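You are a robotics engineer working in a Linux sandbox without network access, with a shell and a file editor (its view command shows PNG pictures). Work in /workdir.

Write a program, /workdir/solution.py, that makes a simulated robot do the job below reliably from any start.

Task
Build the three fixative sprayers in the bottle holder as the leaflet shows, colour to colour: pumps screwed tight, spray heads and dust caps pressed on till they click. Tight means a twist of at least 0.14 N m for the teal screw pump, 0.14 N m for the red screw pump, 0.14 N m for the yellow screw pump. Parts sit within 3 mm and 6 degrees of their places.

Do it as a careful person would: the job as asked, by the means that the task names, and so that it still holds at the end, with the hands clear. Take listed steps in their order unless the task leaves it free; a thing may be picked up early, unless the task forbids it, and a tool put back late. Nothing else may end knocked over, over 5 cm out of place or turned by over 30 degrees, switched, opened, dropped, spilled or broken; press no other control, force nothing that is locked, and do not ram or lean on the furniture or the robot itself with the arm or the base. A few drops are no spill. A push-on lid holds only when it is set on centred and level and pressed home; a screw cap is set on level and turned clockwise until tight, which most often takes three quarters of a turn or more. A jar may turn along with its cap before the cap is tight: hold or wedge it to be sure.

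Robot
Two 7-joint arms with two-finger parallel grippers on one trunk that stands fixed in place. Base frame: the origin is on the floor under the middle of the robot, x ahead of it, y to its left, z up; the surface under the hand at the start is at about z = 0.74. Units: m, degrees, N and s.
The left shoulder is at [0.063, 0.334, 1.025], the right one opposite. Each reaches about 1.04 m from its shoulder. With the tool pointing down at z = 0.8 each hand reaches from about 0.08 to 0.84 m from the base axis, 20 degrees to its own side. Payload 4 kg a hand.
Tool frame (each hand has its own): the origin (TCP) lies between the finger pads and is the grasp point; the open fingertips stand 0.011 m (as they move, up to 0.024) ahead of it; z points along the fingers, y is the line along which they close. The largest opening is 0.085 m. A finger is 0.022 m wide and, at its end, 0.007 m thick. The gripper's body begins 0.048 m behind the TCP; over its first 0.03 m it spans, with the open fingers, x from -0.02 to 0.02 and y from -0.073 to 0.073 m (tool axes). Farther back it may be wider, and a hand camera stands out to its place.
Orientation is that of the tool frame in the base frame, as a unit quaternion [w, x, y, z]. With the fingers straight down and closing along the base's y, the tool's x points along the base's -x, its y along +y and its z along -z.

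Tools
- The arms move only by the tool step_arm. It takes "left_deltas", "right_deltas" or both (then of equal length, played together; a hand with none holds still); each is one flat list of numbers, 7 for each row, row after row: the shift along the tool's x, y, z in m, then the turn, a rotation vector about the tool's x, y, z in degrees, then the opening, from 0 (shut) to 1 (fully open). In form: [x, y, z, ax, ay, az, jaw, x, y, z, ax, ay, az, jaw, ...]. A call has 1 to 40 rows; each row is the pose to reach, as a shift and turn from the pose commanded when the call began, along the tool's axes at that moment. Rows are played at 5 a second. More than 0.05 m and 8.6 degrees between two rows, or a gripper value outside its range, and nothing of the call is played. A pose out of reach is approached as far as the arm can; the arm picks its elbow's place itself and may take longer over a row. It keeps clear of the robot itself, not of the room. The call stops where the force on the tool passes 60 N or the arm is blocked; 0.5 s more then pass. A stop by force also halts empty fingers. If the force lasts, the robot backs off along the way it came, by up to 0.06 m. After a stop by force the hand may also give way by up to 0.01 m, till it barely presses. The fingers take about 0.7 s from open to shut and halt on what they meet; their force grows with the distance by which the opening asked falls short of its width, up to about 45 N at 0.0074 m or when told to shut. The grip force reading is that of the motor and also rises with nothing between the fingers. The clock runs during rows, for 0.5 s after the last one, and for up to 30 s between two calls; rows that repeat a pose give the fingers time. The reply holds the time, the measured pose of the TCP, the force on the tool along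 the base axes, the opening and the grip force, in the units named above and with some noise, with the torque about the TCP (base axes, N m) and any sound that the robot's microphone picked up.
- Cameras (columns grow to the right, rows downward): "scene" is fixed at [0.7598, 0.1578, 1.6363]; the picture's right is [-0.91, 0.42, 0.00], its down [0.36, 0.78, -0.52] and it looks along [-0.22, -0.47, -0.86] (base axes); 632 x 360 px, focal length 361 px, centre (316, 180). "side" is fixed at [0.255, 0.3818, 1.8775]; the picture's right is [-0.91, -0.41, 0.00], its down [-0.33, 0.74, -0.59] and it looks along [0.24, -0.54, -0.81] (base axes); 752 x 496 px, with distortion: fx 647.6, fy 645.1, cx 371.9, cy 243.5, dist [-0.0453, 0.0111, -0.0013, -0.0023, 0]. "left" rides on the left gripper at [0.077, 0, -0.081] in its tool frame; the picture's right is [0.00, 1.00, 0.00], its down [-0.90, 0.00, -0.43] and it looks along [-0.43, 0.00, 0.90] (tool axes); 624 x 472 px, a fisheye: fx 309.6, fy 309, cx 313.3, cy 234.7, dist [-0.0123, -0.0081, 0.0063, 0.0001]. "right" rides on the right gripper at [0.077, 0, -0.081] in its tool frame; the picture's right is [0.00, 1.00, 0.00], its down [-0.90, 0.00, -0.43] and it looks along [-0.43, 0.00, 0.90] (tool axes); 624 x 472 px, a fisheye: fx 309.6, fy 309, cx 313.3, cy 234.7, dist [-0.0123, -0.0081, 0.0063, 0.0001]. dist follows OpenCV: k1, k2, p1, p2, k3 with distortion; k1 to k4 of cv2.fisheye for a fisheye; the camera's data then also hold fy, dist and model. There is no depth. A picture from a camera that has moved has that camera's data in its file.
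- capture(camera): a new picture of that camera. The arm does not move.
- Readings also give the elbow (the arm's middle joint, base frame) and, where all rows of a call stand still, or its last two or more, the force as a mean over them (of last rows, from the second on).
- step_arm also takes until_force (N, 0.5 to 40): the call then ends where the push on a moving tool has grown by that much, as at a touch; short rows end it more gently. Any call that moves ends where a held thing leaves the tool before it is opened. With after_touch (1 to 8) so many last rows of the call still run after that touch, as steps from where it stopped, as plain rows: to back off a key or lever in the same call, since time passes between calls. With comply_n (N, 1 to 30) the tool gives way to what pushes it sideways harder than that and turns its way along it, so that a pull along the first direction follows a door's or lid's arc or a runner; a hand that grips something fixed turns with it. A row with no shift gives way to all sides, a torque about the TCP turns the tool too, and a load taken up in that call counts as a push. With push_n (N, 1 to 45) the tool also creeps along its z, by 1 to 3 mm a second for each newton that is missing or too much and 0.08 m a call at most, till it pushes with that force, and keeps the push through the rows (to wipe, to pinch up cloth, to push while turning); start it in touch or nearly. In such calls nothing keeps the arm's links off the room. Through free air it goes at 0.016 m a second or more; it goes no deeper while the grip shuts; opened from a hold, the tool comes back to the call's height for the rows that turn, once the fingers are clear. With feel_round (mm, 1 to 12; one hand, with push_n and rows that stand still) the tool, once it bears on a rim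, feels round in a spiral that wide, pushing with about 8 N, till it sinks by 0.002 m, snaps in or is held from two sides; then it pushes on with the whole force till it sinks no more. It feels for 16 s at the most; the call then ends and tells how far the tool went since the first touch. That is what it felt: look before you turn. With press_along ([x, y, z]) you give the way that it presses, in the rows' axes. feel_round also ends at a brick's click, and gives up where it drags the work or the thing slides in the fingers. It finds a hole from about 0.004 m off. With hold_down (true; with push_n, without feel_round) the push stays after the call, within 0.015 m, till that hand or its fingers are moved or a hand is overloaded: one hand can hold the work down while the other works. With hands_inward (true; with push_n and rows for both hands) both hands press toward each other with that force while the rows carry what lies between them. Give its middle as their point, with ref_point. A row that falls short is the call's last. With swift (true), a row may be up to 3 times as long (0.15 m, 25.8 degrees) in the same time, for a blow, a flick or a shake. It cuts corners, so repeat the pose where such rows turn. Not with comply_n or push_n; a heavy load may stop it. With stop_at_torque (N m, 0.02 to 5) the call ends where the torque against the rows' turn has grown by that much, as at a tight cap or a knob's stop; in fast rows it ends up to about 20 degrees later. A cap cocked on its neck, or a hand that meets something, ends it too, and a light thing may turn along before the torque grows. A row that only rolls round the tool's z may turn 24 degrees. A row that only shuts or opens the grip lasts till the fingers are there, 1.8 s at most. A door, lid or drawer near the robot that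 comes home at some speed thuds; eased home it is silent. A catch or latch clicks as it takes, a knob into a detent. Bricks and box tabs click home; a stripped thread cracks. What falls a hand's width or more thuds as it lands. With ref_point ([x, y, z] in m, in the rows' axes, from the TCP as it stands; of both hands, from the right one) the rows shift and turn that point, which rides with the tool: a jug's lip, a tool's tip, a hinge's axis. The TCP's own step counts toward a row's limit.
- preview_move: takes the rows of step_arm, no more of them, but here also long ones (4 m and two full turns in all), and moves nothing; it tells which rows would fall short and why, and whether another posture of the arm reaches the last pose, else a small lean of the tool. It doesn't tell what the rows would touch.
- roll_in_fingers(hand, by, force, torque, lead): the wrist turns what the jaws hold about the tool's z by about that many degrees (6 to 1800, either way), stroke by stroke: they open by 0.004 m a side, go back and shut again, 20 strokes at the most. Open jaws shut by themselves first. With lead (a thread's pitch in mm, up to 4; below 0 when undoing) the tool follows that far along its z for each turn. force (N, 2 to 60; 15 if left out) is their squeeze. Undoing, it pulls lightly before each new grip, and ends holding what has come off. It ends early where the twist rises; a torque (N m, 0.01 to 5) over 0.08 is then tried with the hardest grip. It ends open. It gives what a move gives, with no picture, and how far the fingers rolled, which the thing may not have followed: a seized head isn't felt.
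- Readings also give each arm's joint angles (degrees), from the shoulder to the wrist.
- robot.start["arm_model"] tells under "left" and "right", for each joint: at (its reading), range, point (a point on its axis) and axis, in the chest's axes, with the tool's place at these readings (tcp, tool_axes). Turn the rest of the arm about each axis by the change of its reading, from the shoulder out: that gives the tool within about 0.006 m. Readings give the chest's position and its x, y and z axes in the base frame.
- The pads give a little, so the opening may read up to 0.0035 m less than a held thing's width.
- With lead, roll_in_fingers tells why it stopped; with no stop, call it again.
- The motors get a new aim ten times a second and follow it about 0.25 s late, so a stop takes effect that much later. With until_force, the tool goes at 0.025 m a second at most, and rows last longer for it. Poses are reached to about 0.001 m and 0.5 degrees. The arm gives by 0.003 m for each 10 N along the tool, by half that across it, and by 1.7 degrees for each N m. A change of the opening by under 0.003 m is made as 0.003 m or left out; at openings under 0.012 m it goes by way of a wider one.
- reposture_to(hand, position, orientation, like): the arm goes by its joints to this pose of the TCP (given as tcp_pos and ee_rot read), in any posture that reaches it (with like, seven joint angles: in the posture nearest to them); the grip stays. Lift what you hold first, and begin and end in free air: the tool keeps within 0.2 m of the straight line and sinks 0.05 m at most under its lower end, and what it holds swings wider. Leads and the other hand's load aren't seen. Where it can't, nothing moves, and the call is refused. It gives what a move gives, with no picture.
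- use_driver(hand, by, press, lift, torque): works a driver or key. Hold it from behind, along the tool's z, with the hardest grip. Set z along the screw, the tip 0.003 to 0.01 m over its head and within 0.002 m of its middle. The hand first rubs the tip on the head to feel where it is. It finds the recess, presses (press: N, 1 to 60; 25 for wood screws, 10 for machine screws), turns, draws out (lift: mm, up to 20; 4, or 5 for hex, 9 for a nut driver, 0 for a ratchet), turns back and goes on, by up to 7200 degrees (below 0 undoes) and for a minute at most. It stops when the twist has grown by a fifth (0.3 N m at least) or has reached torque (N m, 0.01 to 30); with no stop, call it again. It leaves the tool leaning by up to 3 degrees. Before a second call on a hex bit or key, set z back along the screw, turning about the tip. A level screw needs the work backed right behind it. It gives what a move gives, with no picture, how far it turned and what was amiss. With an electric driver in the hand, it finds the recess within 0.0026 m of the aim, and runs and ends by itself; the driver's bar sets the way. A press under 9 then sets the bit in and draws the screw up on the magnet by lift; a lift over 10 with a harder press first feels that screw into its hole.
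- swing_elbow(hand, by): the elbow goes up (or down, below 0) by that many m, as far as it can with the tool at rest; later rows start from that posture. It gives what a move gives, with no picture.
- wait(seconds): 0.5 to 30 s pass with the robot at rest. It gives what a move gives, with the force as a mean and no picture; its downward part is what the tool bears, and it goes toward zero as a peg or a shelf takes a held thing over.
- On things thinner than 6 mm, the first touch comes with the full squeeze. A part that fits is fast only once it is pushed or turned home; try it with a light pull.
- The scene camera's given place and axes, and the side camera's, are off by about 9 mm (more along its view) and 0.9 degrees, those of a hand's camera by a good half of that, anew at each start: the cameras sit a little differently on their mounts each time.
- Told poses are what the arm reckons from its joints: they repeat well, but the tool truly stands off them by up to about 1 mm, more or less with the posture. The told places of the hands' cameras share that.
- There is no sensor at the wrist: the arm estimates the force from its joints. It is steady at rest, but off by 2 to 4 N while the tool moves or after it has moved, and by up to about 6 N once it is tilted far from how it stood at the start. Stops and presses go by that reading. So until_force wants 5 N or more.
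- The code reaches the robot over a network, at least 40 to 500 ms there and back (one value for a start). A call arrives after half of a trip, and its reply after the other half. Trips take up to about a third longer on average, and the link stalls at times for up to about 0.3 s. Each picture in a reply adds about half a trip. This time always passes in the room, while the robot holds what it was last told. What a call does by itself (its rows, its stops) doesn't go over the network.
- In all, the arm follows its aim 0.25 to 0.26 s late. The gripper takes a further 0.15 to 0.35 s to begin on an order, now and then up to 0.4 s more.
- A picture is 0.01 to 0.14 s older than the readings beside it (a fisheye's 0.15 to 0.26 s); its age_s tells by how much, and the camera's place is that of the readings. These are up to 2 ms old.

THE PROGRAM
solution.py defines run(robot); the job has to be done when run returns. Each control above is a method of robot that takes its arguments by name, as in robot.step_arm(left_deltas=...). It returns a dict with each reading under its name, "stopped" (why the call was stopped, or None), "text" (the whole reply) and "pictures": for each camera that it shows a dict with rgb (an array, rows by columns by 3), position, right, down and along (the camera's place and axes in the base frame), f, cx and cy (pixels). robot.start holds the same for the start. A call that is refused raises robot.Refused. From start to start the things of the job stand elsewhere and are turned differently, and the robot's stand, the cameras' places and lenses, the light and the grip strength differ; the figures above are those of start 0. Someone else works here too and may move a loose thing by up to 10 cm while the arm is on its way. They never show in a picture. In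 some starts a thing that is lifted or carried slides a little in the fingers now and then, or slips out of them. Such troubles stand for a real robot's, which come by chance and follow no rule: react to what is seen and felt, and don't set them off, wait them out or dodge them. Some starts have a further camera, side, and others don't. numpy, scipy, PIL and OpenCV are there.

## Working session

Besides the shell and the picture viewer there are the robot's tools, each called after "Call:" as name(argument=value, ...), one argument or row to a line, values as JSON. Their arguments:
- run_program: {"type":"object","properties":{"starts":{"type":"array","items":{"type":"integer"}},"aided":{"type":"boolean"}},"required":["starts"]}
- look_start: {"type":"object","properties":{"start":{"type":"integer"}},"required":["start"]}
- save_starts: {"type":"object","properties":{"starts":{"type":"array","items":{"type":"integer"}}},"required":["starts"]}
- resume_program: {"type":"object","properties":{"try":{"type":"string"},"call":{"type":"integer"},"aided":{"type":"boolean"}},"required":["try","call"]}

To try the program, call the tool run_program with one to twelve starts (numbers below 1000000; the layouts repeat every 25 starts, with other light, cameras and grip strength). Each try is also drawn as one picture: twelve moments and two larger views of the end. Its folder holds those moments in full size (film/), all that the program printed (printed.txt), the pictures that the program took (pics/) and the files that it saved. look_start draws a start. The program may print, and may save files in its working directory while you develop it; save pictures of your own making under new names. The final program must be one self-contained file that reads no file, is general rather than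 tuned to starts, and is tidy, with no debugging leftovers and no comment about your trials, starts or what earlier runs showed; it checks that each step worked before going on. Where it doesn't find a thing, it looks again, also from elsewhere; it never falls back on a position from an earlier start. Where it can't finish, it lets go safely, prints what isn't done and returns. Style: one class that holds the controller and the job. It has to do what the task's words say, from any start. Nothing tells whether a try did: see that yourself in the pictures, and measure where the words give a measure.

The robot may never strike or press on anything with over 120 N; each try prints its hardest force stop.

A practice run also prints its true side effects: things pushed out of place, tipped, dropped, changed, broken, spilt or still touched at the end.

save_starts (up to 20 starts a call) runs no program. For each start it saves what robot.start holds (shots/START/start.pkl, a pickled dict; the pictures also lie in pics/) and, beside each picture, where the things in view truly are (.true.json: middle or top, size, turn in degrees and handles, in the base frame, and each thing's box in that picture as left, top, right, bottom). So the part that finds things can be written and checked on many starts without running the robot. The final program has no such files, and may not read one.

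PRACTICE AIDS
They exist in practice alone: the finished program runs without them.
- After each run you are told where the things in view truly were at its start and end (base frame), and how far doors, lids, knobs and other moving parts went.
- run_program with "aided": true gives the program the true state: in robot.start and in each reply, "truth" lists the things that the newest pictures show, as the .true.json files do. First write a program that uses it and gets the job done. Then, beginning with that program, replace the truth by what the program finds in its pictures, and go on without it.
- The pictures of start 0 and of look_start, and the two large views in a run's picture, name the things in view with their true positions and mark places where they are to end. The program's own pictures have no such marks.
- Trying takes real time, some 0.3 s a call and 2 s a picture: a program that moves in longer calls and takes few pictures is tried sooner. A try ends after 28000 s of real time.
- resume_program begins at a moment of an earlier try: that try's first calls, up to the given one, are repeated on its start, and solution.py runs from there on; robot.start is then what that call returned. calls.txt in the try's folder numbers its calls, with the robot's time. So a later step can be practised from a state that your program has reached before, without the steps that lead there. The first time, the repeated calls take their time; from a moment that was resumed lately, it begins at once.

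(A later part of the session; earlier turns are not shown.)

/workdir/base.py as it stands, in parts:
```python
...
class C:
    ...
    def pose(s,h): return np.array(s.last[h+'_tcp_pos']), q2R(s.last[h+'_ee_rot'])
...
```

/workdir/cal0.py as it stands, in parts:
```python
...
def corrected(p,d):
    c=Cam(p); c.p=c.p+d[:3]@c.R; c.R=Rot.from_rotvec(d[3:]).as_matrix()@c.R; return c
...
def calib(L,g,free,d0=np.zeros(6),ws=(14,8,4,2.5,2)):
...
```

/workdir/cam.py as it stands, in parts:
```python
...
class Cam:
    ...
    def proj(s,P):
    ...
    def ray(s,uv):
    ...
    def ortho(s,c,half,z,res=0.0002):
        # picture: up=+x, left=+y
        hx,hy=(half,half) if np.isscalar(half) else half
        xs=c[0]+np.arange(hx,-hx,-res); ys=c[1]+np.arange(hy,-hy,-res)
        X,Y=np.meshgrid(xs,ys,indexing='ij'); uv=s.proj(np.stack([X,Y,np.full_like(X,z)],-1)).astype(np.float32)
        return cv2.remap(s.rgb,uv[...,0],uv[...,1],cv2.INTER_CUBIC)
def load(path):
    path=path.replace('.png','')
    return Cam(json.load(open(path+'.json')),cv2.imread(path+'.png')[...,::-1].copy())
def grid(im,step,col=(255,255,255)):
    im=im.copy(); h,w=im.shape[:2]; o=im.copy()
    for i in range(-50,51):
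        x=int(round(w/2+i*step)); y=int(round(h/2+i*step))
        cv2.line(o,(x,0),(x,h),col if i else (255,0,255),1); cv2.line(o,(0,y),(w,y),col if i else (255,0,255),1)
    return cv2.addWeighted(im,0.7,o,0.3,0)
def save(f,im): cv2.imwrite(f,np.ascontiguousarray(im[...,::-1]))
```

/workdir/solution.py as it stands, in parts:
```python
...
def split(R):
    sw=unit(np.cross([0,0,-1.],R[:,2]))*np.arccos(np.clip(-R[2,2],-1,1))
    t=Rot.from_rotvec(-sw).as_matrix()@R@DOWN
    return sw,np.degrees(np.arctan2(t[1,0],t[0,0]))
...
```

View /workdir/m1.png

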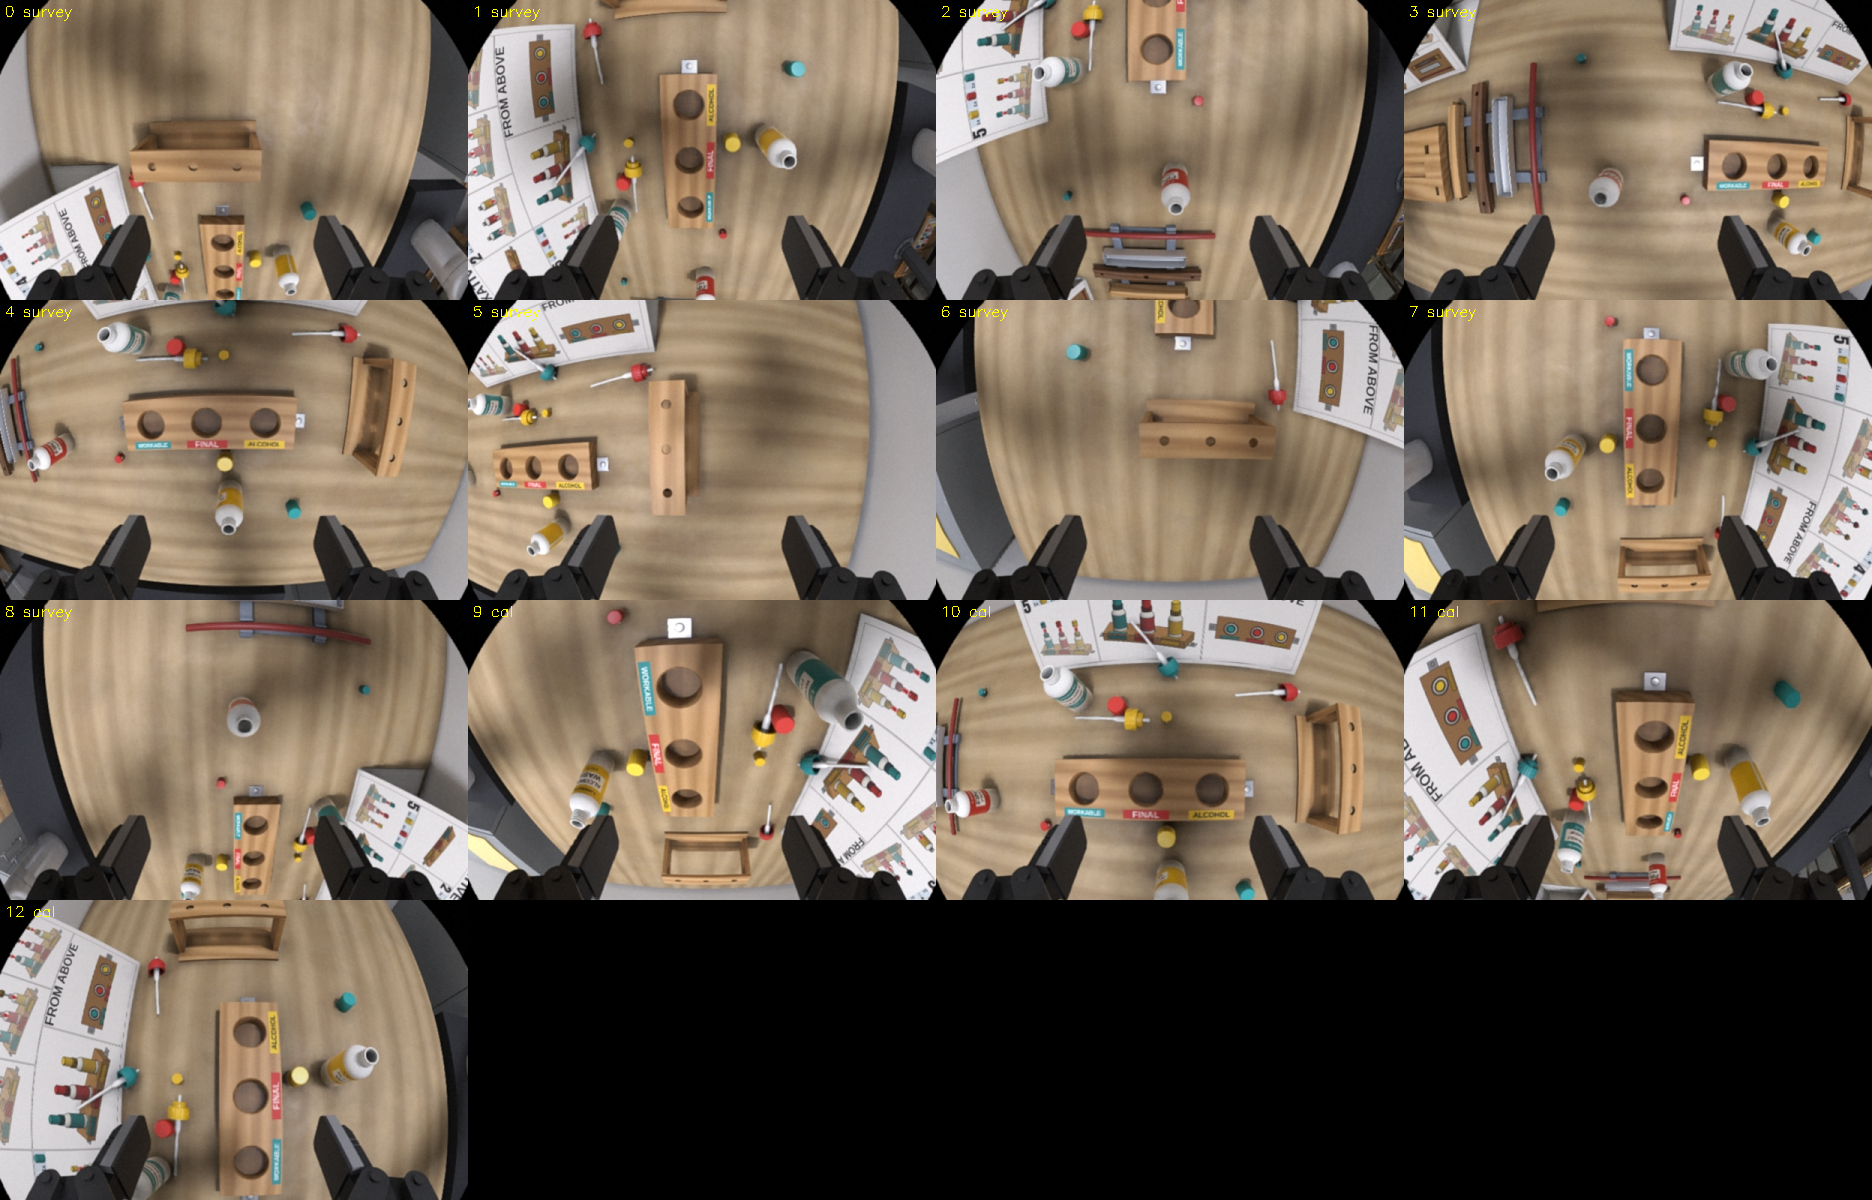

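```bash
cd /workdir; cat > t1.py <<'E'
import pickle,numpy as np,cv2,glob
from cam import *
import cal0
np.set_printoptions(precision=2,suppress=True,linewidth=200)
# colour statistics + bottle profile
L=pickle.load(open('runs/018_start24/log.pkl','rb'))
d,g=cal0.calib([L[i] for i in (1,4,7,9,10,11,12)],[.599,-.289,.77,0,.085,.0227,-.032,.06,.012],list(range(9)),ws=(8,5,3,2.5,2))
ims=[]
for i,c0,z0,z1,hw in ((9,(0.731,-0.184),0.73,0.865,0.03),(11,(0.475,-0.323),0.73,0.865,0.03),(9,(0.475,-0.323),0.73,0.865,0.03)):
    c=cal0.corrected(L[i],d); e1=c.p-[*c0,0]; e1[2]=0; e1/=np.linalg.norm(e1); e2=np.cross([0,0,1],e1)
    res=0.0002; a=np.arange(-hw,hw,res)[None,:,None]; z=np.arange(z1,z0,-res)[:,None,None]
    P=np.array([*c0,0])+a*e2+z*np.array([0,0,1.]); uv=c.proj(P).astype(np.float32); im=cv2.remap(c.rgb,uv[...,0],uv[...,1],cv2.INTER_CUBIC); o=im.copy()
    for k in range(0,120,10):
        y=int((z1-0.74-k/1000)/res); cv2.line(o,(0,y),(900,y),(255,0,0),1); cv2.putText(im,str(k),(1,y-2),0,.4,(0,0,255),1);cv2.putText(o,str(k),(1,y-2),0,.4,(0,0,255),1)
    for k in (-20,-10,0,10,20): x=int((k/1000+hw)/res); cv2.line(o,(x,0),(x,900),(255,0,0),1)
    ims.append(cv2.addWeighted(im,.6,o,.4,0)); print(c.p-[*c0,0.74])
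# stand, seen from the side and from above
c=cal0.corrected(L[11-2],d); res=0.0003
a=np.arange(-.1,.1,res)[None,:,None]; z=np.arange(.865,.865-675*res,-res)[:675,None,None]
uv=c.proj(np.array([0.63,-0.558+0.022,0])+a*np.array([1.,0,0])+z*np.array([0,0,1.])).astype(np.float32); im=cv2.remap(c.rgb,uv[...,0],uv[...,1],cv2.INTER_CUBIC)
im2=grid(cal0.corrected(L[5],d).ortho((0.63,-0.558),(0.10125,0.07),0.832,0.0003),0.01/0.0003)
save('m1.png',np.hstack([x[:675] for x in ims+[im,im2]]))
E
python t1.py
```

```text
d [1.27 2.25 7.69] [ 0.3  -0.22 -0.03] g [ 599.29 -291.02  768.73   -1.74   84.75   22.37  -31.84   59.61   11.64] [0.16, 0.15, 0.15, 0.19, 0.17, 0.17, 0.19]
[-0.03  0.12 -0.37] 0.148; [ 0.    0.14 -0.1 ] 0.145; [ 0.02 -0.17 -0.02] 0.125; [-0.01  0.04 -0.16] 0.191; [-0.05 -0.08  0.21] 0.154; [-0.13  0.59 -0.58] 0.168; [0.2  0.06 0.9 ] 0.143; 
[-0.11  0.07  0.24]
[ 0.14 -0.2   0.24]
[0.15 0.21 0.24]
```

View /workdir/m1.png

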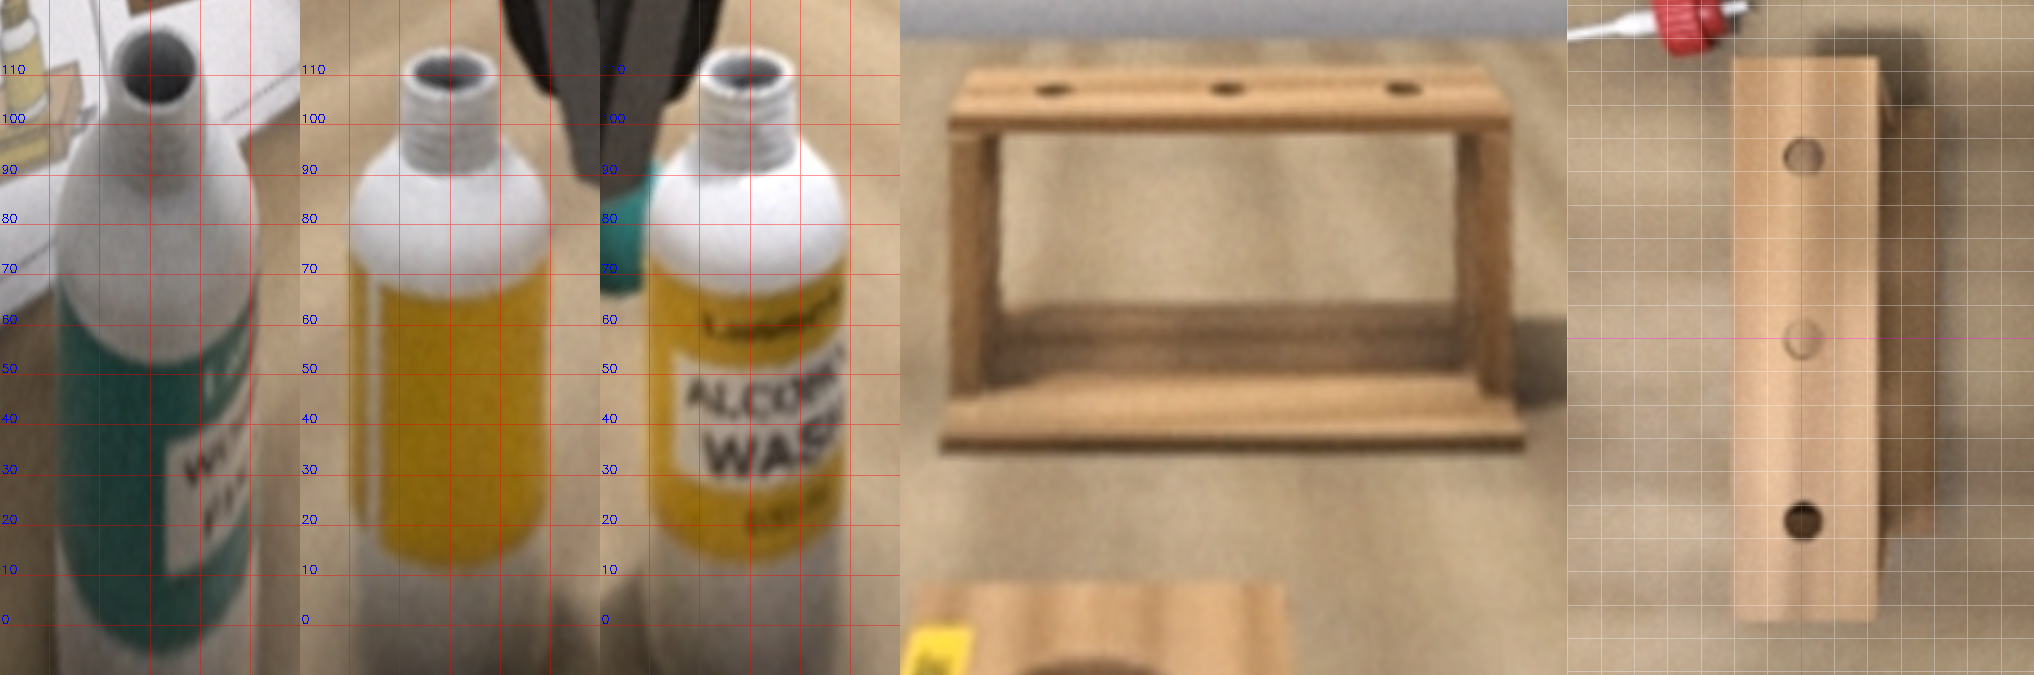

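```bash
cd /workdir; cat > t1.py <<'E'
import pickle,numpy as np,cv2,glob
from cam import *
import cal0
np.set_printoptions(precision=3,suppress=True,linewidth=200)
L=pickle.load(open('runs/018_start24/log.pkl','rb'))
for p in L:
    for t in p['truth']:
        if 'leaf' in t['name']: lf=t
print(lf)
d=np.array([1.27e-3,2.25e-3,7e-3,*np.radians([.3,-.22,-.03])])
# triangulate leaflet corners by hand-picked pixels (montage scale .75)
def tri(obs):
    A=np.zeros((3,3));b=np.zeros(3)
    for i,u,v in obs:
        c=cal0.corrected(L[i],d); r=c.ray(np.array([(u-468*(i%4))/.75,(v-300*(i//4))/.75])); M=np.eye(3)-np.outer(r,r); A+=M;b+=M@c.p
    return np.linalg.solve(A,b)
print('foot right',tri([(0,121,166),(1,575,25),(5,656,351),(6,1295,411),(10,1298,674),(11,1481,625)]))
print('foot left',tri([(2,1047,120),(3,1671,49),(7,1769,324),(8,358,769),(9,861,615)]))
L=pickle.load(open('runs/005_start4/log.pkl','rb')); c=Cam(L[12])
for u,v in((526,58),(411,144),(461,257),(597,251)):
    r=c.ray(np.array([u,v],float)); 
    for y in (-0.34+.2025,-0.34-.2025): print((u,v),c.p+r*(y-c.p[1])/r[1])
E
python t1.py
```

```text
{'name': 'sprayer leaflet', 'centre': [0.884, -0.315, 0.873], 'size': [0.42, 0.193, 0.265], 'yaw': -90.0, 'tilt': 0, 'foot_top_z': [0.74, 1.005]}
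foot right [ 0.783 -0.525  0.75 ]
foot left [ 0.789 -0.107  0.745]
(526, 58) [ 0.807 -0.137  0.733]
(526, 58) [ 1.314 -0.542  0.259]
(411, 144) [ 0.6   -0.137  0.922]
(411, 144) [ 0.787 -0.542  0.743]
(461, 257) [ 0.66  -0.137  1.029]
(461, 257) [ 0.938 -0.542  1.014]
(597, 251) [ 0.937 -0.137  1.008]
(597, 251) [ 1.646 -0.542  0.963]
```

```bash
cd /workdir; cat > src/a_head.py <<'E'
"""Builds the three fixative sprayers in the bottle holder, colour to colour.

The right arm does the work. Its camera is calibrated on the holder, and every thing is found by
fitting a model of its outline to that camera's pictures. Lengths are in m, angles in degrees.
"""
from itertools import permutations
from types import SimpleNamespace

import cv2
import numpy as np
from scipy import ndimage
from scipy.spatial.transform import Rotation

UP = np.array([0.0, 0.0, 1.0])
DOWN = np.diag([-1.0, 1.0, -1.0])
FULL_OPENING = 0.085
CAMERA_IN_TOOL = np.array([0.077, 0.0, -0.081])
NOMINAL_TABLE = 0.74

# Channels of the evidence that is drawn from a picture. OWN stands for a part's own colour.
COLOURS = ('teal', 'red', 'yellow')
WHITE, DARK, WOOD, OWN = 3, 4, 5, -1

# Parts are stacks of cylinders (from, to, radius, surface), measured along the axis from the
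# middle of the coloured piece. The axis points up in the finished sprayer.
PROFILES = {
    'bottle': ((-0.0555, -0.0255, 0.02, WHITE), (-0.0255, 0.0255, 0.02, OWN),
               (0.0255, 0.036, 0.02, WHITE), (0.036, 0.0565, 0.0098, WHITE)),
    'pump': ((-0.087, -0.028, 0.002, WHITE), (-0.028, -0.00825, 0.0045, WHITE),
             (-0.00825, 0.00825, 0.0147, OWN), (0.00825, 0.01525, 0.0095, OWN),
             (0.01525, 0.02525, 0.0022, WHITE)),
    'head': ((-0.008, 0.008, 0.0075, OWN),),
    'cap': ((-0.0145, 0.0145, 0.0125, OWN),),
}
MOUTH_RADIUS = 0.0075

# The holder's origin is the middle of its top face, the stand's that of its rail,
# the leaflet's the middle of its lower edge.
HOLDER_HEIGHT, SOCKET_DEPTH, SOCKET_PITCH, SOCKET_RADIUS = 0.03, 0.022, 0.085, 0.0225
LABEL_OFFSET, LABEL_HALF = -0.032, (0.006, 0.03)
STAND_HEIGHT, RAIL_HALF = 0.092, (0.085, 0.022)
LEAFLET_HALF_WIDTH, LEAFLET_LEAN = 0.21, 30


def unit(vector):
    vector = np.asarray(vector, float)
    return vector / (np.linalg.norm(vector, axis=-1, keepdims=True) + 1e-12)


def about(axis, degrees):
    """Rotation matrices about a coordinate axis (0, 1, 2), for one angle or an array of them."""
    angle = np.radians(np.asarray(degrees, float))
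    matrix = np.zeros(angle.shape + (3, 3))
    i, j = (axis + 1) % 3, (axis + 2) % 3
    matrix[..., axis, axis] = 1
    matrix[..., i, i] = matrix[..., j, j] = np.cos(angle)
    matrix[..., j, i] = np.sin(angle)
    matrix[..., i, j] = -np.sin(angle)
    return matrix


def angle_between(a, b):
    return np.degrees(np.arccos(np.clip(np.sum(unit(a) * unit(b), axis=-1), -1, 1)))


def frame_along(axis):
    """A right-handed frame (columns) with the given third axis; the first is level if it can be."""
    first = unit(np.cross(UP if abs(axis[2]) < 0.9 else [0.0, 1.0, 0.0], axis))
    return np.column_stack([first, np.cross(axis, first), axis])


def ramp(value, low, high):
    return np.clip((value - low) / (high - low), 0, 1)


class SprayerBuilder:
E
cat > src/c_vision.py <<'E'

    # ------------------------------------------------------------------ pictures

    def look(self):
        """Takes a picture with the working hand's camera."""
        picture = self.robot.capture(camera='right')['pictures']['right']
        return self.make_view(picture, *self.pose(), self.width())

    def make_view(self, picture, place, turn, width):
        view = SimpleNamespace(
            told_origin=np.array(picture['position']),
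            told_axes=np.array([picture['right'], picture['down'], picture['along']]),
            focal=np.array([picture['f'], picture['fy']]), middle=np.array([picture['cx'], picture['cy']]),
            lens=picture['dist'], rgb=cv2.GaussianBlur(picture['rgb'].astype(np.float32), (0, 0), 0.6))
        self.apply_mount(view)
        free = np.ones(view.rgb.shape[:2], np.uint8)
        centres, radii = self.hand_spheres(width)
        ahead = centres[:, 2] > -0.095
        centres = place + centres[ahead] @ turn.T
        sizes = picture['f'] * (radii[ahead] + 0.004) / np.linalg.norm(centres - view.origin, axis=1)
        for pixel, size in zip(self.project(view, centres), sizes):
            cv2.circle(free, (int(pixel[0]), int(pixel[1])), int(size), 0, -1)
        rows, columns = np.indices(free.shape)
        lit = np.hypot(columns - view.middle[0], rows - view.middle[1]) < 1.0 * picture['f']
        view.free = (free > 0) & lit
        self.read_colours(view)
        return view

    def apply_mount(self, view):
        view.origin = view.told_origin + self.mount[:3] @ view.told_axes
        view.axes = Rotation.from_rotvec(self.mount[3:]).as_matrix().T @ view.told_axes

    def read_colours(self, view):
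        """Turns a picture into evidence per surface; the wooden table gives the white balance."""
        log = np.log(view.rgb + 8)
        redness, blueness = log[..., 0] - log[..., 1], log[..., 2] - log[..., 1]
        if self.table_tint is None:
            table = view.free & (view.rgb[..., 1] > 50) & (redness - blueness > 0.1)
            self.table_tint = np.median(redness[table]), np.median(blueness[table])
        redness, blueness = redness - self.table_tint[0], blueness - self.table_tint[1]
        off_wood = redness + 0.7 * blueness
        cool = ramp(-off_wood, 0.08, 0.25)
        neutral = ramp(np.abs(off_wood), 0.2, 0.1)
        view.evidence = np.stack([
            cool * ramp(blueness, -0.15, 0.0) * ramp(-redness, 0.15, 0.3),
            ramp(off_wood, 0.15, 0.4),
            cool * ramp(-blueness, 0.12, 0.3),
            neutral * ramp(blueness - redness, 0.06, 0.2) * ramp(view.rgb[..., 1], 35, 60),
            -log.mean(axis=-1),
            neutral * ramp(redness - blueness, 0.05, 0.25)], axis=-1).astype(np.float32)

    @staticmethod
    def project(view, points):
        local = (points - view.origin) @ view.axes.T
        radius = np.hypot(local[..., 0], local[..., 1]) + 1e-12
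        angle = np.arctan2(radius, local[..., 2])
        bent = angle * np.polyval([*view.lens[3::-1], 1.0], np.minimum(angle, 1.3) ** 2)
        return local[..., :2] * (bent / radius)[..., None] * view.focal + view.middle

    @staticmethod
    def in_sight(view, pixels):
        """Which pixels lie in the picture and are not covered by the fingers."""
        height, width = view.free.shape
        column, row = pixels[..., 0].astype(int), pixels[..., 1].astype(int)
        inside = (column > 2) & (column < width - 3) & (row > 2) & (row < height - 3)
        return inside & view.free[row.clip(0, height - 1), column.clip(0, width - 1)]

    @staticmethod
    def sample(image, pixels):
        return cv2.remap(image, pixels.astype(np.float32), None, cv2.INTER_LINEAR,
                         borderMode=cv2.BORDER_REPLICATE)

    def plan_view(self, views, height):
        """The evidence of several pictures laid onto a level plane and averaged."""
        points = np.dstack([self.grid, np.full(self.grid.shape[:2], height)])
        total, count = 0.0, 0.0
        for view in views:
            pixels = self.project(view, points)
            distance = np.linalg.norm(points - view.origin, axis=-1)
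            weight = (self.in_sight(view, pixels) * (0.3 / distance) ** 2).astype(np.float32)[..., None]
            total, count = total + weight * self.sample(view.evidence, pixels), count + weight
        return total / np.maximum(count, 0.3)

    # ------------------------------------------------------------------ outlines

    @staticmethod
    def ring(centre, radius, surface, count=24):
        """A level circle: points, tangents, outward directions and the surface inside."""
        out = about(2, np.arange(count) * 360 / count)[:, :, 0]
        return centre + radius * out, np.cross(UP, out), out, np.full(count, surface)

    @staticmethod
    def rectangle(centre, half, surface, spacing, axes=np.eye(3)):
        """The border of a rectangle in the plane of the first two axes, in the form of `ring`."""
        sides = []
        for across, along in ((0, 1), (1, 0)):
            count = max(2, int(2 * half[along] / spacing))
            steps = ((np.arange(count) + 0.5) / count * 2 - 1)[:, None] * half[along] * axes[:, along]
            for out in (axes[:, across], -axes[:, across]):
                sides.append((centre + half[across] * out + 0.9 * steps, np.tile(axes[:, along], (count, 1)),
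                              np.tile(out, (count, 1)), np.full(count, surface)))
        return tuple(np.concatenate(column) for column in zip(*sides))

    def fixture(self, kind, centre, yaw, slots=None):
        """The holder, the pump stand or the leaflet: its edges, and boxes that enclose it."""
        level = np.eye(3)
        if kind == 'holder':
            edges = []
            for y, colour in zip(SOCKET_PITCH * np.array([1, 0, -1]), slots):
                edges += [self.ring([0, y, 0], SOCKET_RADIUS, DARK, 40),
                          self.rectangle([LABEL_OFFSET, y, 0], LABEL_HALF, colour, 0.004)]
            boxes = [((0, 0, -0.015), (0.04, 0.13, 0.015), level), ((0, 0, -0.026), (0.01, 0.15, 0.004), level)]
        elif kind == 'stand':
            edges = [self.rectangle(np.zeros(3), RAIL_HALF, WOOD, 0.005)]
            edges += [self.ring([x, 0, 0], 0.006, DARK, 8) for x in (-0.055, 0, 0.055)]
            boxes = [((0, 0, -0.046), (*RAIL_HALF, 0.046), level), ((0, 0, -0.088), (0.085, 0.04, 0.004), level)]
        else:
            sheet = about(1, LEAFLET_LEAN - 90)
            edges = [self.rectangle(0.148 * sheet[:, 0], (0.148, LEAFLET_HALF_WIDTH), WHITE, 0.008, sheet)]
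            edges = [tuple(column[edges[0][0][:, 2] < 0.1] for column in edges[0])]
            boxes = [(sheet @ [0.148, 0, -0.03], (0.156, LEAFLET_HALF_WIDTH, 0.03), sheet),
                     ((0.15, 0, 0.08), (0.05, LEAFLET_HALF_WIDTH, 0.09), level)]
        return SimpleNamespace(kind=kind, centre=np.array(centre, float), axes=about(2, yaw), slots=slots,
                               edges=tuple(np.concatenate(column) for column in zip(*edges)), boxes=boxes)

    @staticmethod
    def part(kind, colour, centre, axis):
        return SimpleNamespace(kind=kind, colour=colour, centre=np.array(centre, float),
                               axes=frame_along(unit(axis)), match=0.0)

    def outline(self, thing, eye):
        """The edges of a thing that show from a place: points, tangents, outward directions, surfaces."""
        if thing.kind not in PROFILES:
            points, tangents, outward, surfaces = thing.edges
            return thing.centre + points @ thing.axes.T, tangents @ thing.axes.T, outward @ thing.axes.T, surfaces
        axis = thing.axes[:, 2]
        height = (eye - thing.centre) @ axis
        aside = eye - thing.centre - height * axis + 1e-6 * thing.axes[:, 0]
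        axes = np.column_stack([unit(aside), np.cross(axis, unit(aside)), axis])
        points, tangents, outward, surfaces = self.part_outline(thing.kind, np.linalg.norm(aside), height)
        return (thing.centre + points @ axes.T, tangents @ axes.T, outward @ axes.T,
                np.where(surfaces == OWN, thing.colour, surfaces))

    def part_outline(self, kind, aside, height):
        """A part's outline in its own frame, seen from (aside, 0, height)."""
        eye, profile, pieces = np.array([aside, 0, height]), PROFILES[kind], []
        for index, (low, high, radius, surface) in enumerate(profile):
            limb = np.degrees(np.arccos(min(1.0, radius / aside)))
            count = int((high - low) / 0.003) + 1 if limb > 0 else 0
            along = (low + (np.arange(count) + 0.5) / max(count, 1) * (high - low))[:, None] * UP
            for out in about(2, [limb, -limb])[:, :, 0]:
                pieces.append((radius * out + along, np.tile(UP, (count, 1)), np.tile(out, (count, 1)), index))
            turns = np.linspace(-180, 180, 8 if radius < 0.005 else 32, endpoint=False) + 3
            for end, sign in ((low, -1), (high, 1)):
                face_shows = sign * (height - end) > 0
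                if (kind, index, sign) != ('bottle', 2, 1):
                    out = about(2, turns[(np.abs(turns) > limb) == face_shows])[:, :, 0]
                    pieces.append((radius * out + end * UP, np.cross(UP, out),
                                   unit((1 if face_shows else 0) * out + (0 if face_shows else sign) * UP + 0 * out),
                                   index))
        points, tangents, outward = (np.concatenate([piece[i] for piece in pieces]) for i in range(3))
        owner = np.concatenate([np.full(len(piece[0]), piece[3]) for piece in pieces])
        low, high, radius, surface = np.array(profile).T
        normal = unit(np.cross(tangents, points - eye))
        normal *= np.sign(np.sum(normal * outward, axis=1))[:, None]
        # Rays that pass just inside and just outside each point tell what hides it or continues it.
        ray = (points + np.array([-0.0003, 0.0008])[:, None, None] * normal - eye)[:, :, None]
        ends = np.sort([(low - height) / (ray[..., 2] + 1e-9), (high - height) / (ray[..., 2] + 1e-9)], axis=0)
        nearest = np.clip(-aside * ray[..., 0] / (ray[..., 0] ** 2 + ray[..., 1] ** 2), *ends)
        hits = np.hypot(aside + nearest * ray[..., 0], nearest * ray[..., 1]) < radius
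        hits &= owner[:, None] != np.arange(len(profile))
        in_front = np.sign(height - (low + high)[owner, None] / 2) * (np.arange(len(profile)) - owner[:, None]) > 0
        keep = ~(hits[0] & in_front).any(axis=1) & ~(hits[1] & (surface == surface[owner, None])).any(axis=1)
        edges = [(points[keep], tangents[keep], normal[keep], surface[owner][keep].astype(int))]
        if kind == 'bottle' and height - high[-1] > 0.5 * aside:
            edges.append(self.ring(high[-1] * UP, MOUTH_RADIUS, DARK, 32))
        return tuple(np.concatenate(column) for column in zip(*edges))

    def find_edges(self, view, thing, reach):
        """Searches the picture across each point of a thing's outline, up to `reach` pixels.

        Gives the points, how their pixels move across the edge per metre, the gaps to the edges
        found (pixels) and the contrast there (0 to 1).
        """
        points, tangents, outward, surfaces = self.outline(thing, view.origin)
        pixels = self.project(view, points[:, None] + 1e-4 * np.vstack([np.zeros(3), np.eye(3)]))
        seen = self.in_sight(view, pixels[:, 0])
        if seen.sum() < 4:
            return np.zeros((0, 3)), np.zeros((0, 3)), np.zeros(0), np.zeros(0)
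        slope = (pixels[seen, 1:] - pixels[seen, :1]) / 1e-4
        across = unit(np.einsum('nij,ni->nj', slope, tangents[seen]))[:, ::-1] * [1, -1]
        across *= np.sign(np.einsum('nij,ni,nj->n', slope, outward[seen], across))[:, None]
        offsets = np.arange(-reach - 2.5, reach + 2.6, 0.5)
        lines = pixels[seen, :1] + offsets[:, None] * across[:, None]
        rows = np.arange(len(lines))
        evidence, rgb = self.sample(view.evidence, lines)[rows, :, surfaces[seen]], self.sample(view.rgb, lines)
        step = ndimage.correlate1d(evidence, np.array([1, 1, 1, 0, 0, 0, -1, -1, -1]) / 3, axis=1)[:, 4:-4]
        slopes = np.linalg.norm(rgb[:, 2:] - rgb[:, :-2], axis=-1)[:, 3:-3]
        offsets = offsets[4:-4]
        strength = np.clip(step, 0, 0.5) * np.sqrt(slopes) * np.exp(-0.5 * (offsets / reach) ** 2)
        best = strength[:, 1:-1].argmax(axis=1) + 1
        best = np.clip(best + np.stack([slopes[rows, best + i] for i in (-1, 0, 1)]).argmax(axis=0) - 1,
                       1, len(offsets) - 2)
        before, peak, after = (slopes[rows, best + i] for i in (-1, 0, 1))
        gaps = offsets[best] + 0.25 * np.clip((after - before) / np.maximum(2 * peak - before - after, 1e-3), -1, 1)
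        return points[seen], np.einsum('nij,nj->ni', slope, across), gaps, ramp(step[rows, best], 0.05, 0.35)

    def fit(self, thing, views, spread, frame=np.eye(3), reaches=(6, 3, 2), mount_spread=None):
        """Moves a thing's model onto its edges in the pictures.

        `spread` is how far it may be off: three shifts (m) and three turns (degrees) in `frame`.
        With `mount_spread` the camera's place on the hand is corrected as well.
        """
        to_radians = np.array([1, 1, 1, *np.radians([1, 1, 1])])
        spread = np.concatenate([to_radians * spread] + [to_radians * mount_spread] * bool(mount_spread)
                                if mount_spread else [to_radians * spread])
        moved = np.zeros(len(spread))
        for reach in reaches:
            rows, gaps, contrasts = [], [], []
            for view in views:
                points, slope, gap, contrast = self.find_edges(view, thing, reach)
                columns = [slope @ frame, np.cross(points - thing.centre, slope) @ frame]
                if mount_spread:
                    columns += [-slope @ view.axes.T, -np.cross(points - view.origin, slope) @ view.axes.T]
                rows.append(np.hstack(columns) * spread)
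                gaps.append(gap)
                contrasts.append(contrast)
            rows, gaps, contrasts = np.vstack(rows), np.concatenate(gaps), np.concatenate(contrasts)
            step = np.zeros(len(spread))
            for scale in np.geomspace(reach, max(0.4, reach / 6), 6):
                weighted = rows.T * contrasts / (1 + ((gaps - rows @ step) / scale) ** 2)
                step = np.linalg.solve(weighted @ rows + np.eye(len(spread)), weighted @ gaps - moved)
            moved += step
            step = step * spread
            thing.centre = thing.centre + frame @ step[:3]
            thing.axes = Rotation.from_rotvec(frame @ step[3:6]).as_matrix() @ thing.axes
            if mount_spread:
                self.mount = self.mount + step[6:]
                for view in views:
                    self.apply_mount(view)
        thing.match = self.match(thing, views)
        return thing

    def match(self, thing, views, tolerance=1.3):
        """The share of a thing's outline that the pictures confirm; the poorer pictures count less."""
        shares, weights = [], []
        for view in views:
            points, _, gaps, contrast = self.find_edges(view, thing, 2 * tolerance)
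            if len(points) >= 16:
                shares.append(np.mean(contrast * ramp(np.abs(gaps), 1.5 * tolerance, 0.7 * tolerance)))
                weights.append(len(points) / np.linalg.norm(thing.centre - view.origin) ** 2)
        if not shares:
            return 0.0
        weights = np.array(weights) * (np.array(shares) + 0.15)
        return float(np.average(shares, weights=weights))

    # ------------------------------------------------------------------ finding things

    def match_patches(self, plan, patches, yaws):
        """The best place and yaw for a pattern of rectangles (surface, middle, half size, weight)."""
        reach = int(max(np.hypot(*(np.abs(middle) + half)) for _, middle, half, _ in patches) / self.cell) + 1
        offsets = self.cell * np.dstack(np.mgrid[-reach:reach + 1, -reach:reach + 1])
        best = (-np.inf, None, None)
        for yaw in yaws:
            local, kernels = offsets @ about(2, yaw)[:2, :2], {}
            for surface, middle, half, weight in patches:
                inside = ramp(np.abs(local - middle) - half, self.cell / 2, -self.cell / 2).prod(axis=-1)
                kernels[surface] = kernels.get(surface, 0) + weight * inside / inside.sum()
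            score = sum(cv2.filter2D(plan[..., surface], -1, kernel, borderType=cv2.BORDER_CONSTANT)
                        for surface, kernel in kernels.items())
            index = np.unravel_index(score.argmax(), score.shape)
            if score[index] > best[0]:
                best = (score[index], self.grid[index], yaw)
        return best

    def find_holder(self, views):
        """Finds the holder by its row of three coloured labels."""
        height = self.table + HOLDER_HEIGHT
        plan, options = self.plan_view(views, height), []
        for slots in permutations(range(3)):
            patches = [(colour, (LABEL_OFFSET + x, y), LABEL_HALF, weight)
                       for y, colour in zip(SOCKET_PITCH * np.array([1, 0, -1]), slots)
                       for x, weight in ((0, 1 / 3), (0.02, -1 / 6), (-0.025, -1 / 6))]
            options.append((*self.match_patches(plan, patches, range(-20, 21, 4)), slots))
        score, place, yaw, slots = max(options, key=lambda option: option[0])
        return self.fixture('holder', [*place, height], yaw, slots) if score > 0.2 else None

    def calibrate(self, views):
        """Fits the holder's place and the camera's mount together, and takes the table's height from it."""
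        self.fit(self.holder, views, (0.01, 0.01, 0.003, 0.01, 0.01, 3), reaches=(12, 8, 5, 3, 2, 2),
                 mount_spread=(0.006, 0.006, 0.006, 0.6, 0.6, 0.6))
        self.table = self.holder.centre[2] - HOLDER_HEIGHT

    def find_stand(self, views):
        height = self.table + STAND_HEIGHT
        patches = [(WOOD, (0, 0), RAIL_HALF, 1.0)]
        patches += [(WOOD, (0, y), (0.085, 0.01), -0.3) for y in (-0.034, 0.034)]
        patches += [(WOOD, (x, 0), (0.01, 0.022), -0.2) for x in (-0.097, 0.097)]
        plan, options = self.plan_view(views, height), []
        for _ in range(3):
            _, place, yaw = self.match_patches(plan, patches, range(-90, 90, 6))
            stand = self.fixture('stand', [*place, height], yaw)
            options.append(self.fit(stand, views, (0.01, 0.01, 0.001, 0.01, 0.01, 5), reaches=(8, 4, 2)))
            plan[np.linalg.norm(self.grid - place, axis=-1) < 0.08] = 0
        stand = max(options, key=lambda option: option.match)
        return stand if stand.match > 0.3 else None

    def find_leaflet(self, views):
        height = self.table + 0.006
        patches = [(WHITE, (0.02, 0), (0.02, LEAFLET_HALF_WIDTH), 1.0), (WHITE, (-0.02, 0), (0.02, 0.24), -1.0)]
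        patches += [(WHITE, (0.01, y), (0.01, 0.02), -0.15) for y in (-0.235, 0.235)]
        score, place, yaw = self.match_patches(self.plan_view(views, height), patches, range(-45, 46, 3))
        leaflet = self.fixture('leaflet', [*place, height], yaw)
        self.fit(leaflet, views, (0.01, 0.02, 0.001, 0.01, 0.01, 3), reaches=(10, 5, 2))
        return leaflet if score > 0.25 else None
E
cat > off.py <<'E'
"""offline harness"""
import pickle,glob,numpy as np,cv2,time,os,sys
np.set_printoptions(precision=3,suppress=True,linewidth=200)
src=''.join(open(f).read() for f in sorted(glob.glob('/workdir/src/[a-y]_*.py')))
open('/workdir/core.py','w').write(src)
from core import *
def q2R(q): return Rotation.from_quat([q[1],q[2],q[3],q[0]]).as_matrix()
class Fake:
    def __init__(s,n): s.start=pickle.load(open(f'/workdir/shots/{n%25}/start.pkl','rb'))
def mkview(b,p):
    r=p['read']; return b.make_view(p,np.array(r['right_tcp_pos']),q2R(r['right_ee_rot']),r['right_width'])
def setup(run):
    L=pickle.load(open(run+'/log.pkl','rb')); b=SprayerBuilder(Fake(int(run.split('start')[-1])))
    th={t['name']:t for p in L for t in (p['truth'] or [])}
    return b,L,th
def draw(b,view,things,scale=2,im=None):
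    if im is None: im=cv2.resize(view.rgb.clip(0,255).astype(np.uint8),None,fx=scale,fy=scale,interpolation=cv2.INTER_CUBIC)
    for t in things:
        if t is None: continue
        P=b.outline(t,view.origin)[0]
        for u,v in (b.project(view,P)+.5)*scale-.5:
            if 0<u<im.shape[1] and 0<v<im.shape[0]: cv2.circle(im,(int(round(u)),int(round(v))),1 if scale>2 else 0,(255,0,255) if scale>2 else (0,0,255),-1)
    return im
def save(f,im): cv2.imwrite(f,np.ascontiguousarray(np.clip(im,0,255).astype(np.uint8)[...,::-1]))
def M(ims,cols):
    ims=list(ims)+[ims[0]*0]*(-len(ims)%cols)
    return np.vstack([np.hstack(ims[i:i+cols]) for i in range(0,len(ims),cols)])
E
cat > src/b_init.py <<'E'
    """Controller and job: looks, plans, moves, and checks each step."""

    def __init__(self, robot):
        self.robot = robot
        self.state = robot.start
        self.mount = np.zeros(6)
        self.table = NOMINAL_TABLE
        self.table_tint = None
        self.cell = 0.003
        self.grid = np.dstack(np.mgrid[0.24:1.05:self.cell, -0.93:0.24:self.cell])
        self.holder = self.stand = self.leaflet = None

    @staticmethod
    def finger_reach(width):
        """How far the fingertips stand ahead of the TCP at an opening."""
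        return np.sqrt(0.0571 ** 2 - (0.0376 - (FULL_OPENING - width) / 2) ** 2) - 0.032

    def hand_spheres(self, width):
        """Spheres that fill the hand and wrist at an opening: centres in the tool frame, and radii."""
        tip, pad = self.finger_reach(width), width / 2
        corner, knuckle = np.array([pad + 0.024, tip - 0.053]), np.array([0.056 + 0.12 * width, tip - 0.094])
        finger = [(0.011, pad + y, tip - z, 0.0) for y, z in ((0, 0), (0.007, 0), (0.0135, 0.007), (0, 0.01))]
        finger += [(0.0, pad + 0.0035, tip - 0.0035, 0.0035)]
        finger += [(0.005, pad + 0.007, tip - z, 0.007) for z in (0.01, 0.02, 0.03, 0.04)]
        finger += [(0.011, pad + 0.009, tip - 0.048, 0.009), (0.011, pad / 2 + 0.008, tip - 0.068, 0.009)]
        finger += [(0.005, *(corner + share * (knuckle - corner)), 0.011) for share in (0, 0.33, 0.67, 1)]
        spheres = [(sx * x, sy * y, z, r) for x, y, z, r in finger for sx in (1, -1) for sy in (1, -1)]
        spheres += [(0, y, z, 0.02) for y, z in ((-0.008, -0.068), (0.008, -0.068), (-0.024, -0.085), (0.024, -0.085))]
        spheres += [(*(0.028 * out[:2]), -0.112, 0.012) for out in about(2, np.arange(0, 360, 45))[:, :, 0]]
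        spheres += [(0, 0, -z, 0.041) for z in np.arange(0.14, 0.29, 0.025)] + [(0, 0, -0.31, 0.06)]
        spheres += [(-0.04, 0, -0.104, 0.029), (0.083, 0, -0.1, 0.022), (0.055, 0, -0.118, 0.01)]
        spheres += [(0.06, y, -0.155, 0.025) for y in (-0.025, 0, 0.025)]
        spheres = np.unique(np.array(spheres).round(5) + 0.0, axis=0)
        return spheres[:, :3], spheres[:, 3]
E
cat > t1.py <<'E'
from off import *
for run in sorted(glob.glob('runs/018_*'),key=lambda r:int(r.split('start')[1])):
    b,L,th=setup(run); t0=time.time(); V=[mkview(b,p) for p in L]; t1=time.time()
    b.holder=b.find_holder(V[:9]); c0=b.holder.centre.copy(); t2=time.time(); b.calibrate(V); t3=time.time()
    st=b.find_stand(V); t4=time.time(); lf=b.find_leaflet(V); t5=time.time()
    yaw=lambda t:round(np.degrees(np.arctan2(t.axes[1,0],t.axes[0,0])),1)
    T=th['pump stand']; F=th['sprayer leaflet']
    print(run[9:],np.round(b.table_tint,2),'H',(b.holder.centre*1000).round(1),yaw(b.holder),round(b.holder.match,2),(b.mount[:3]*1000).round(1),np.degrees(b.mount[3:]).round(2),
      'S',st and (((st.centre-T['centre'])[:2]*1000).round(1),round(yaw(st)-T['yaw']),round(st.match,2)),'L',lf and (((lf.centre+0.0965*lf.axes[:,0]-F['centre'])[:2]*1000).round(1),round(yaw(lf)-F['yaw']-90),round(lf.match,2)))
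print(np.diff([t0,t1,t2,t3,t4,t5]))
E
python t1.py | sed 's/array//g; s/np.float64//g'
```

```text
start0 [ 0.12 -0.2 ] H [ 649.2 -289.4  768.7] -0.2 0.92 [-1.8 -0.9  9.7] [0.35 0.28 0.03] S (([-0. ,  0.8]), 0, 0.56) L (([-0.4,  0.5]), 0, 0.95)
start1 [ 0.13 -0.17] H [ 600.3 -341.   769. ] -0.1 0.94 [ 1.9  1.5 -4.1] [ 0.06 -0.59 -0.19] S (([ 1.1, -1.2]), 0, 0.48) L (([ 1. , -0.7]), 0, 0.87)
start2 [ 0.1  -0.19] H [ 599.3 -289.   769.1] -0.1 0.95 [ 1.3 -1.8 -6.6] [0.28 0.3  0.07] S (([0.4, 0.9]), 0, 0.55) L (([0.2, 1.3]), 0, 0.94)
start3 [ 0.11 -0.14] H [ 600.8 -339.8  769.3] -0.1 0.9 [-0.5 -0.1 -8.4] [-0.24 -0.07 -0.1 ] S (([1. , 0.2]), 0, 0.54) L (([ 1. , -0.2]), 0, 0.95)
start5 [ 0.1  -0.16] H [ 599.9 -290.9  769. ] -0.2 0.93 [-4.4  0.2  5.8] [-0.26  0.42 -0.28] S (([-0. , -0.3]), 0, 0.55) L (([-0.6, -1.3]), 0, 0.9)
start6 [ 0.09 -0.19] H [ 648.7 -290.6  769.2] -0.1 0.91 [4.8 1.3 6.3] [ 0.37  0.16 -0.26] S (([-1.4, -0.8]), 0, 0.55) L (([-0.7, -0.8]), 0, 0.96)
start7 [ 0.1  -0.18] H [ 649.  -291.2  768.6] -0.1 0.92 [ -4.2   1.  -13.1] [-0.28  0.86  0.18] S (([-0.5, -1.4]), 0, 0.55) L (([-0.9, -0.6]), 0, 0.96)
start8 [ 0.14 -0.24] H [ 598.1 -340.2  768.9] -0.1 0.92 [ 0.6 -6.9 -5.8] [-0.38  0.32  0.93] S (([-1.8, -0. ]), 0, 0.58) L (([-1.2, -0. ]), 0, 0.86)
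start9 [ 0.1  -0.17] H [ 650.1 -290.   768.9] -0.2 0.88 [ 3.9 -1.8 -9.2] [ 0.39  0.02 -0.  ] S (([ 0.1, -0.4]), 0, 0.51) L (([ 0.1, -0.3]), 0, 0.95)
start10 [ 0.06 -0.11] H [ 599.1 -388.7  769. ] -0.1 0.9 [ 1.7  2.  -5. ] [-0.55  0.56  0.28] S (([-0.7,  1.4]), 0, 0.6) L (([-0.4,  1.4]), 0, 0.95)
start11 [ 0.08 -0.16] H [ 648.6 -289.4  768.6] -0.1 0.92 [-2.8 -0.2 -9.1] [-0.03 -0.5  -0.11] S (([-0.9,  0.8]), 0, 0.49) L (([-1. ,  0.6]), 0, 0.9)
start24 [ 0.14 -0.2 ] H [ 599.2 -290.9  768.8] -0.1 0.91 [1.4 1.9 6.7] [-0.39  0.19 -0.06] S (([-0.7, -0.8]), 0, 0.55) L (([-0.9, -0.4]), 0, 0.85)
[0.185 0.9   0.082 0.709 0.373]
```

```bash
cd /workdir; cat > t1.py <<'E'
from off import *
import core
res={}
for run in sorted(glob.glob('runs/018_*'),key=lambda r:int(r.split('start')[1])):
    b,L,th=setup(run); V=[mkview(b,p) for p in L]
    b.holder=b.find_holder(V[:9]); b.calibrate(V)
    for ci,c in enumerate(COLOURS):
        for k,n,dz in (('bottle',f'small {c} bottle',-0.0005),('head',f'{c} spray head',0),('cap',f'{c} dust cap',0.0005)):
            T=np.array(th[n]['centre'])+[0,0,dz]; p=b.fit(b.part(k,ci,T,UP),V,(.005,.005,.005,.01,.01,.01))
            res.setdefault(k,[]).append([*(p.centre-T)*1000,p.match])
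            if p.match<0.55: print(run,n,p.match)
    if run.endswith('24'):
        plan=b.plan_view(V,b.table+0.012); plan2=b.plan_view(V,b.table+0.055)
        f=lambda p:cv2.resize(np.clip(p[...,0,None]*[0,255,255]+p[...,1,None]*[255,0,0]+p[...,2,None]*[255,255,0]+p[...,3,None]*[90,90,90],0,255)[::-1,::-1],None,fx=2,fy=2,interpolation=cv2.INTER_NEAREST)
        save('m1.png',np.hstack([f(plan),f(plan2)]))
for k,v in res.items(): print(k,np.mean(v,0),np.std(v,0),np.min(v,0)[3])
E
python t1.py
```

```text
runs/018_start3 small yellow bottle 0.5264066916931451
bottle [-0.077 -0.238 -0.625  0.641] [0.828 0.897 0.496 0.043] 0.5264066916931451
head [-0.045 -0.098 -1.394  0.901] [0.796 0.899 0.478 0.052] 0.7952177946736833
cap [-0.081 -0.219 -1.879  0.872] [1.068 0.86  0.604 0.074] 0.6838549939816435
```

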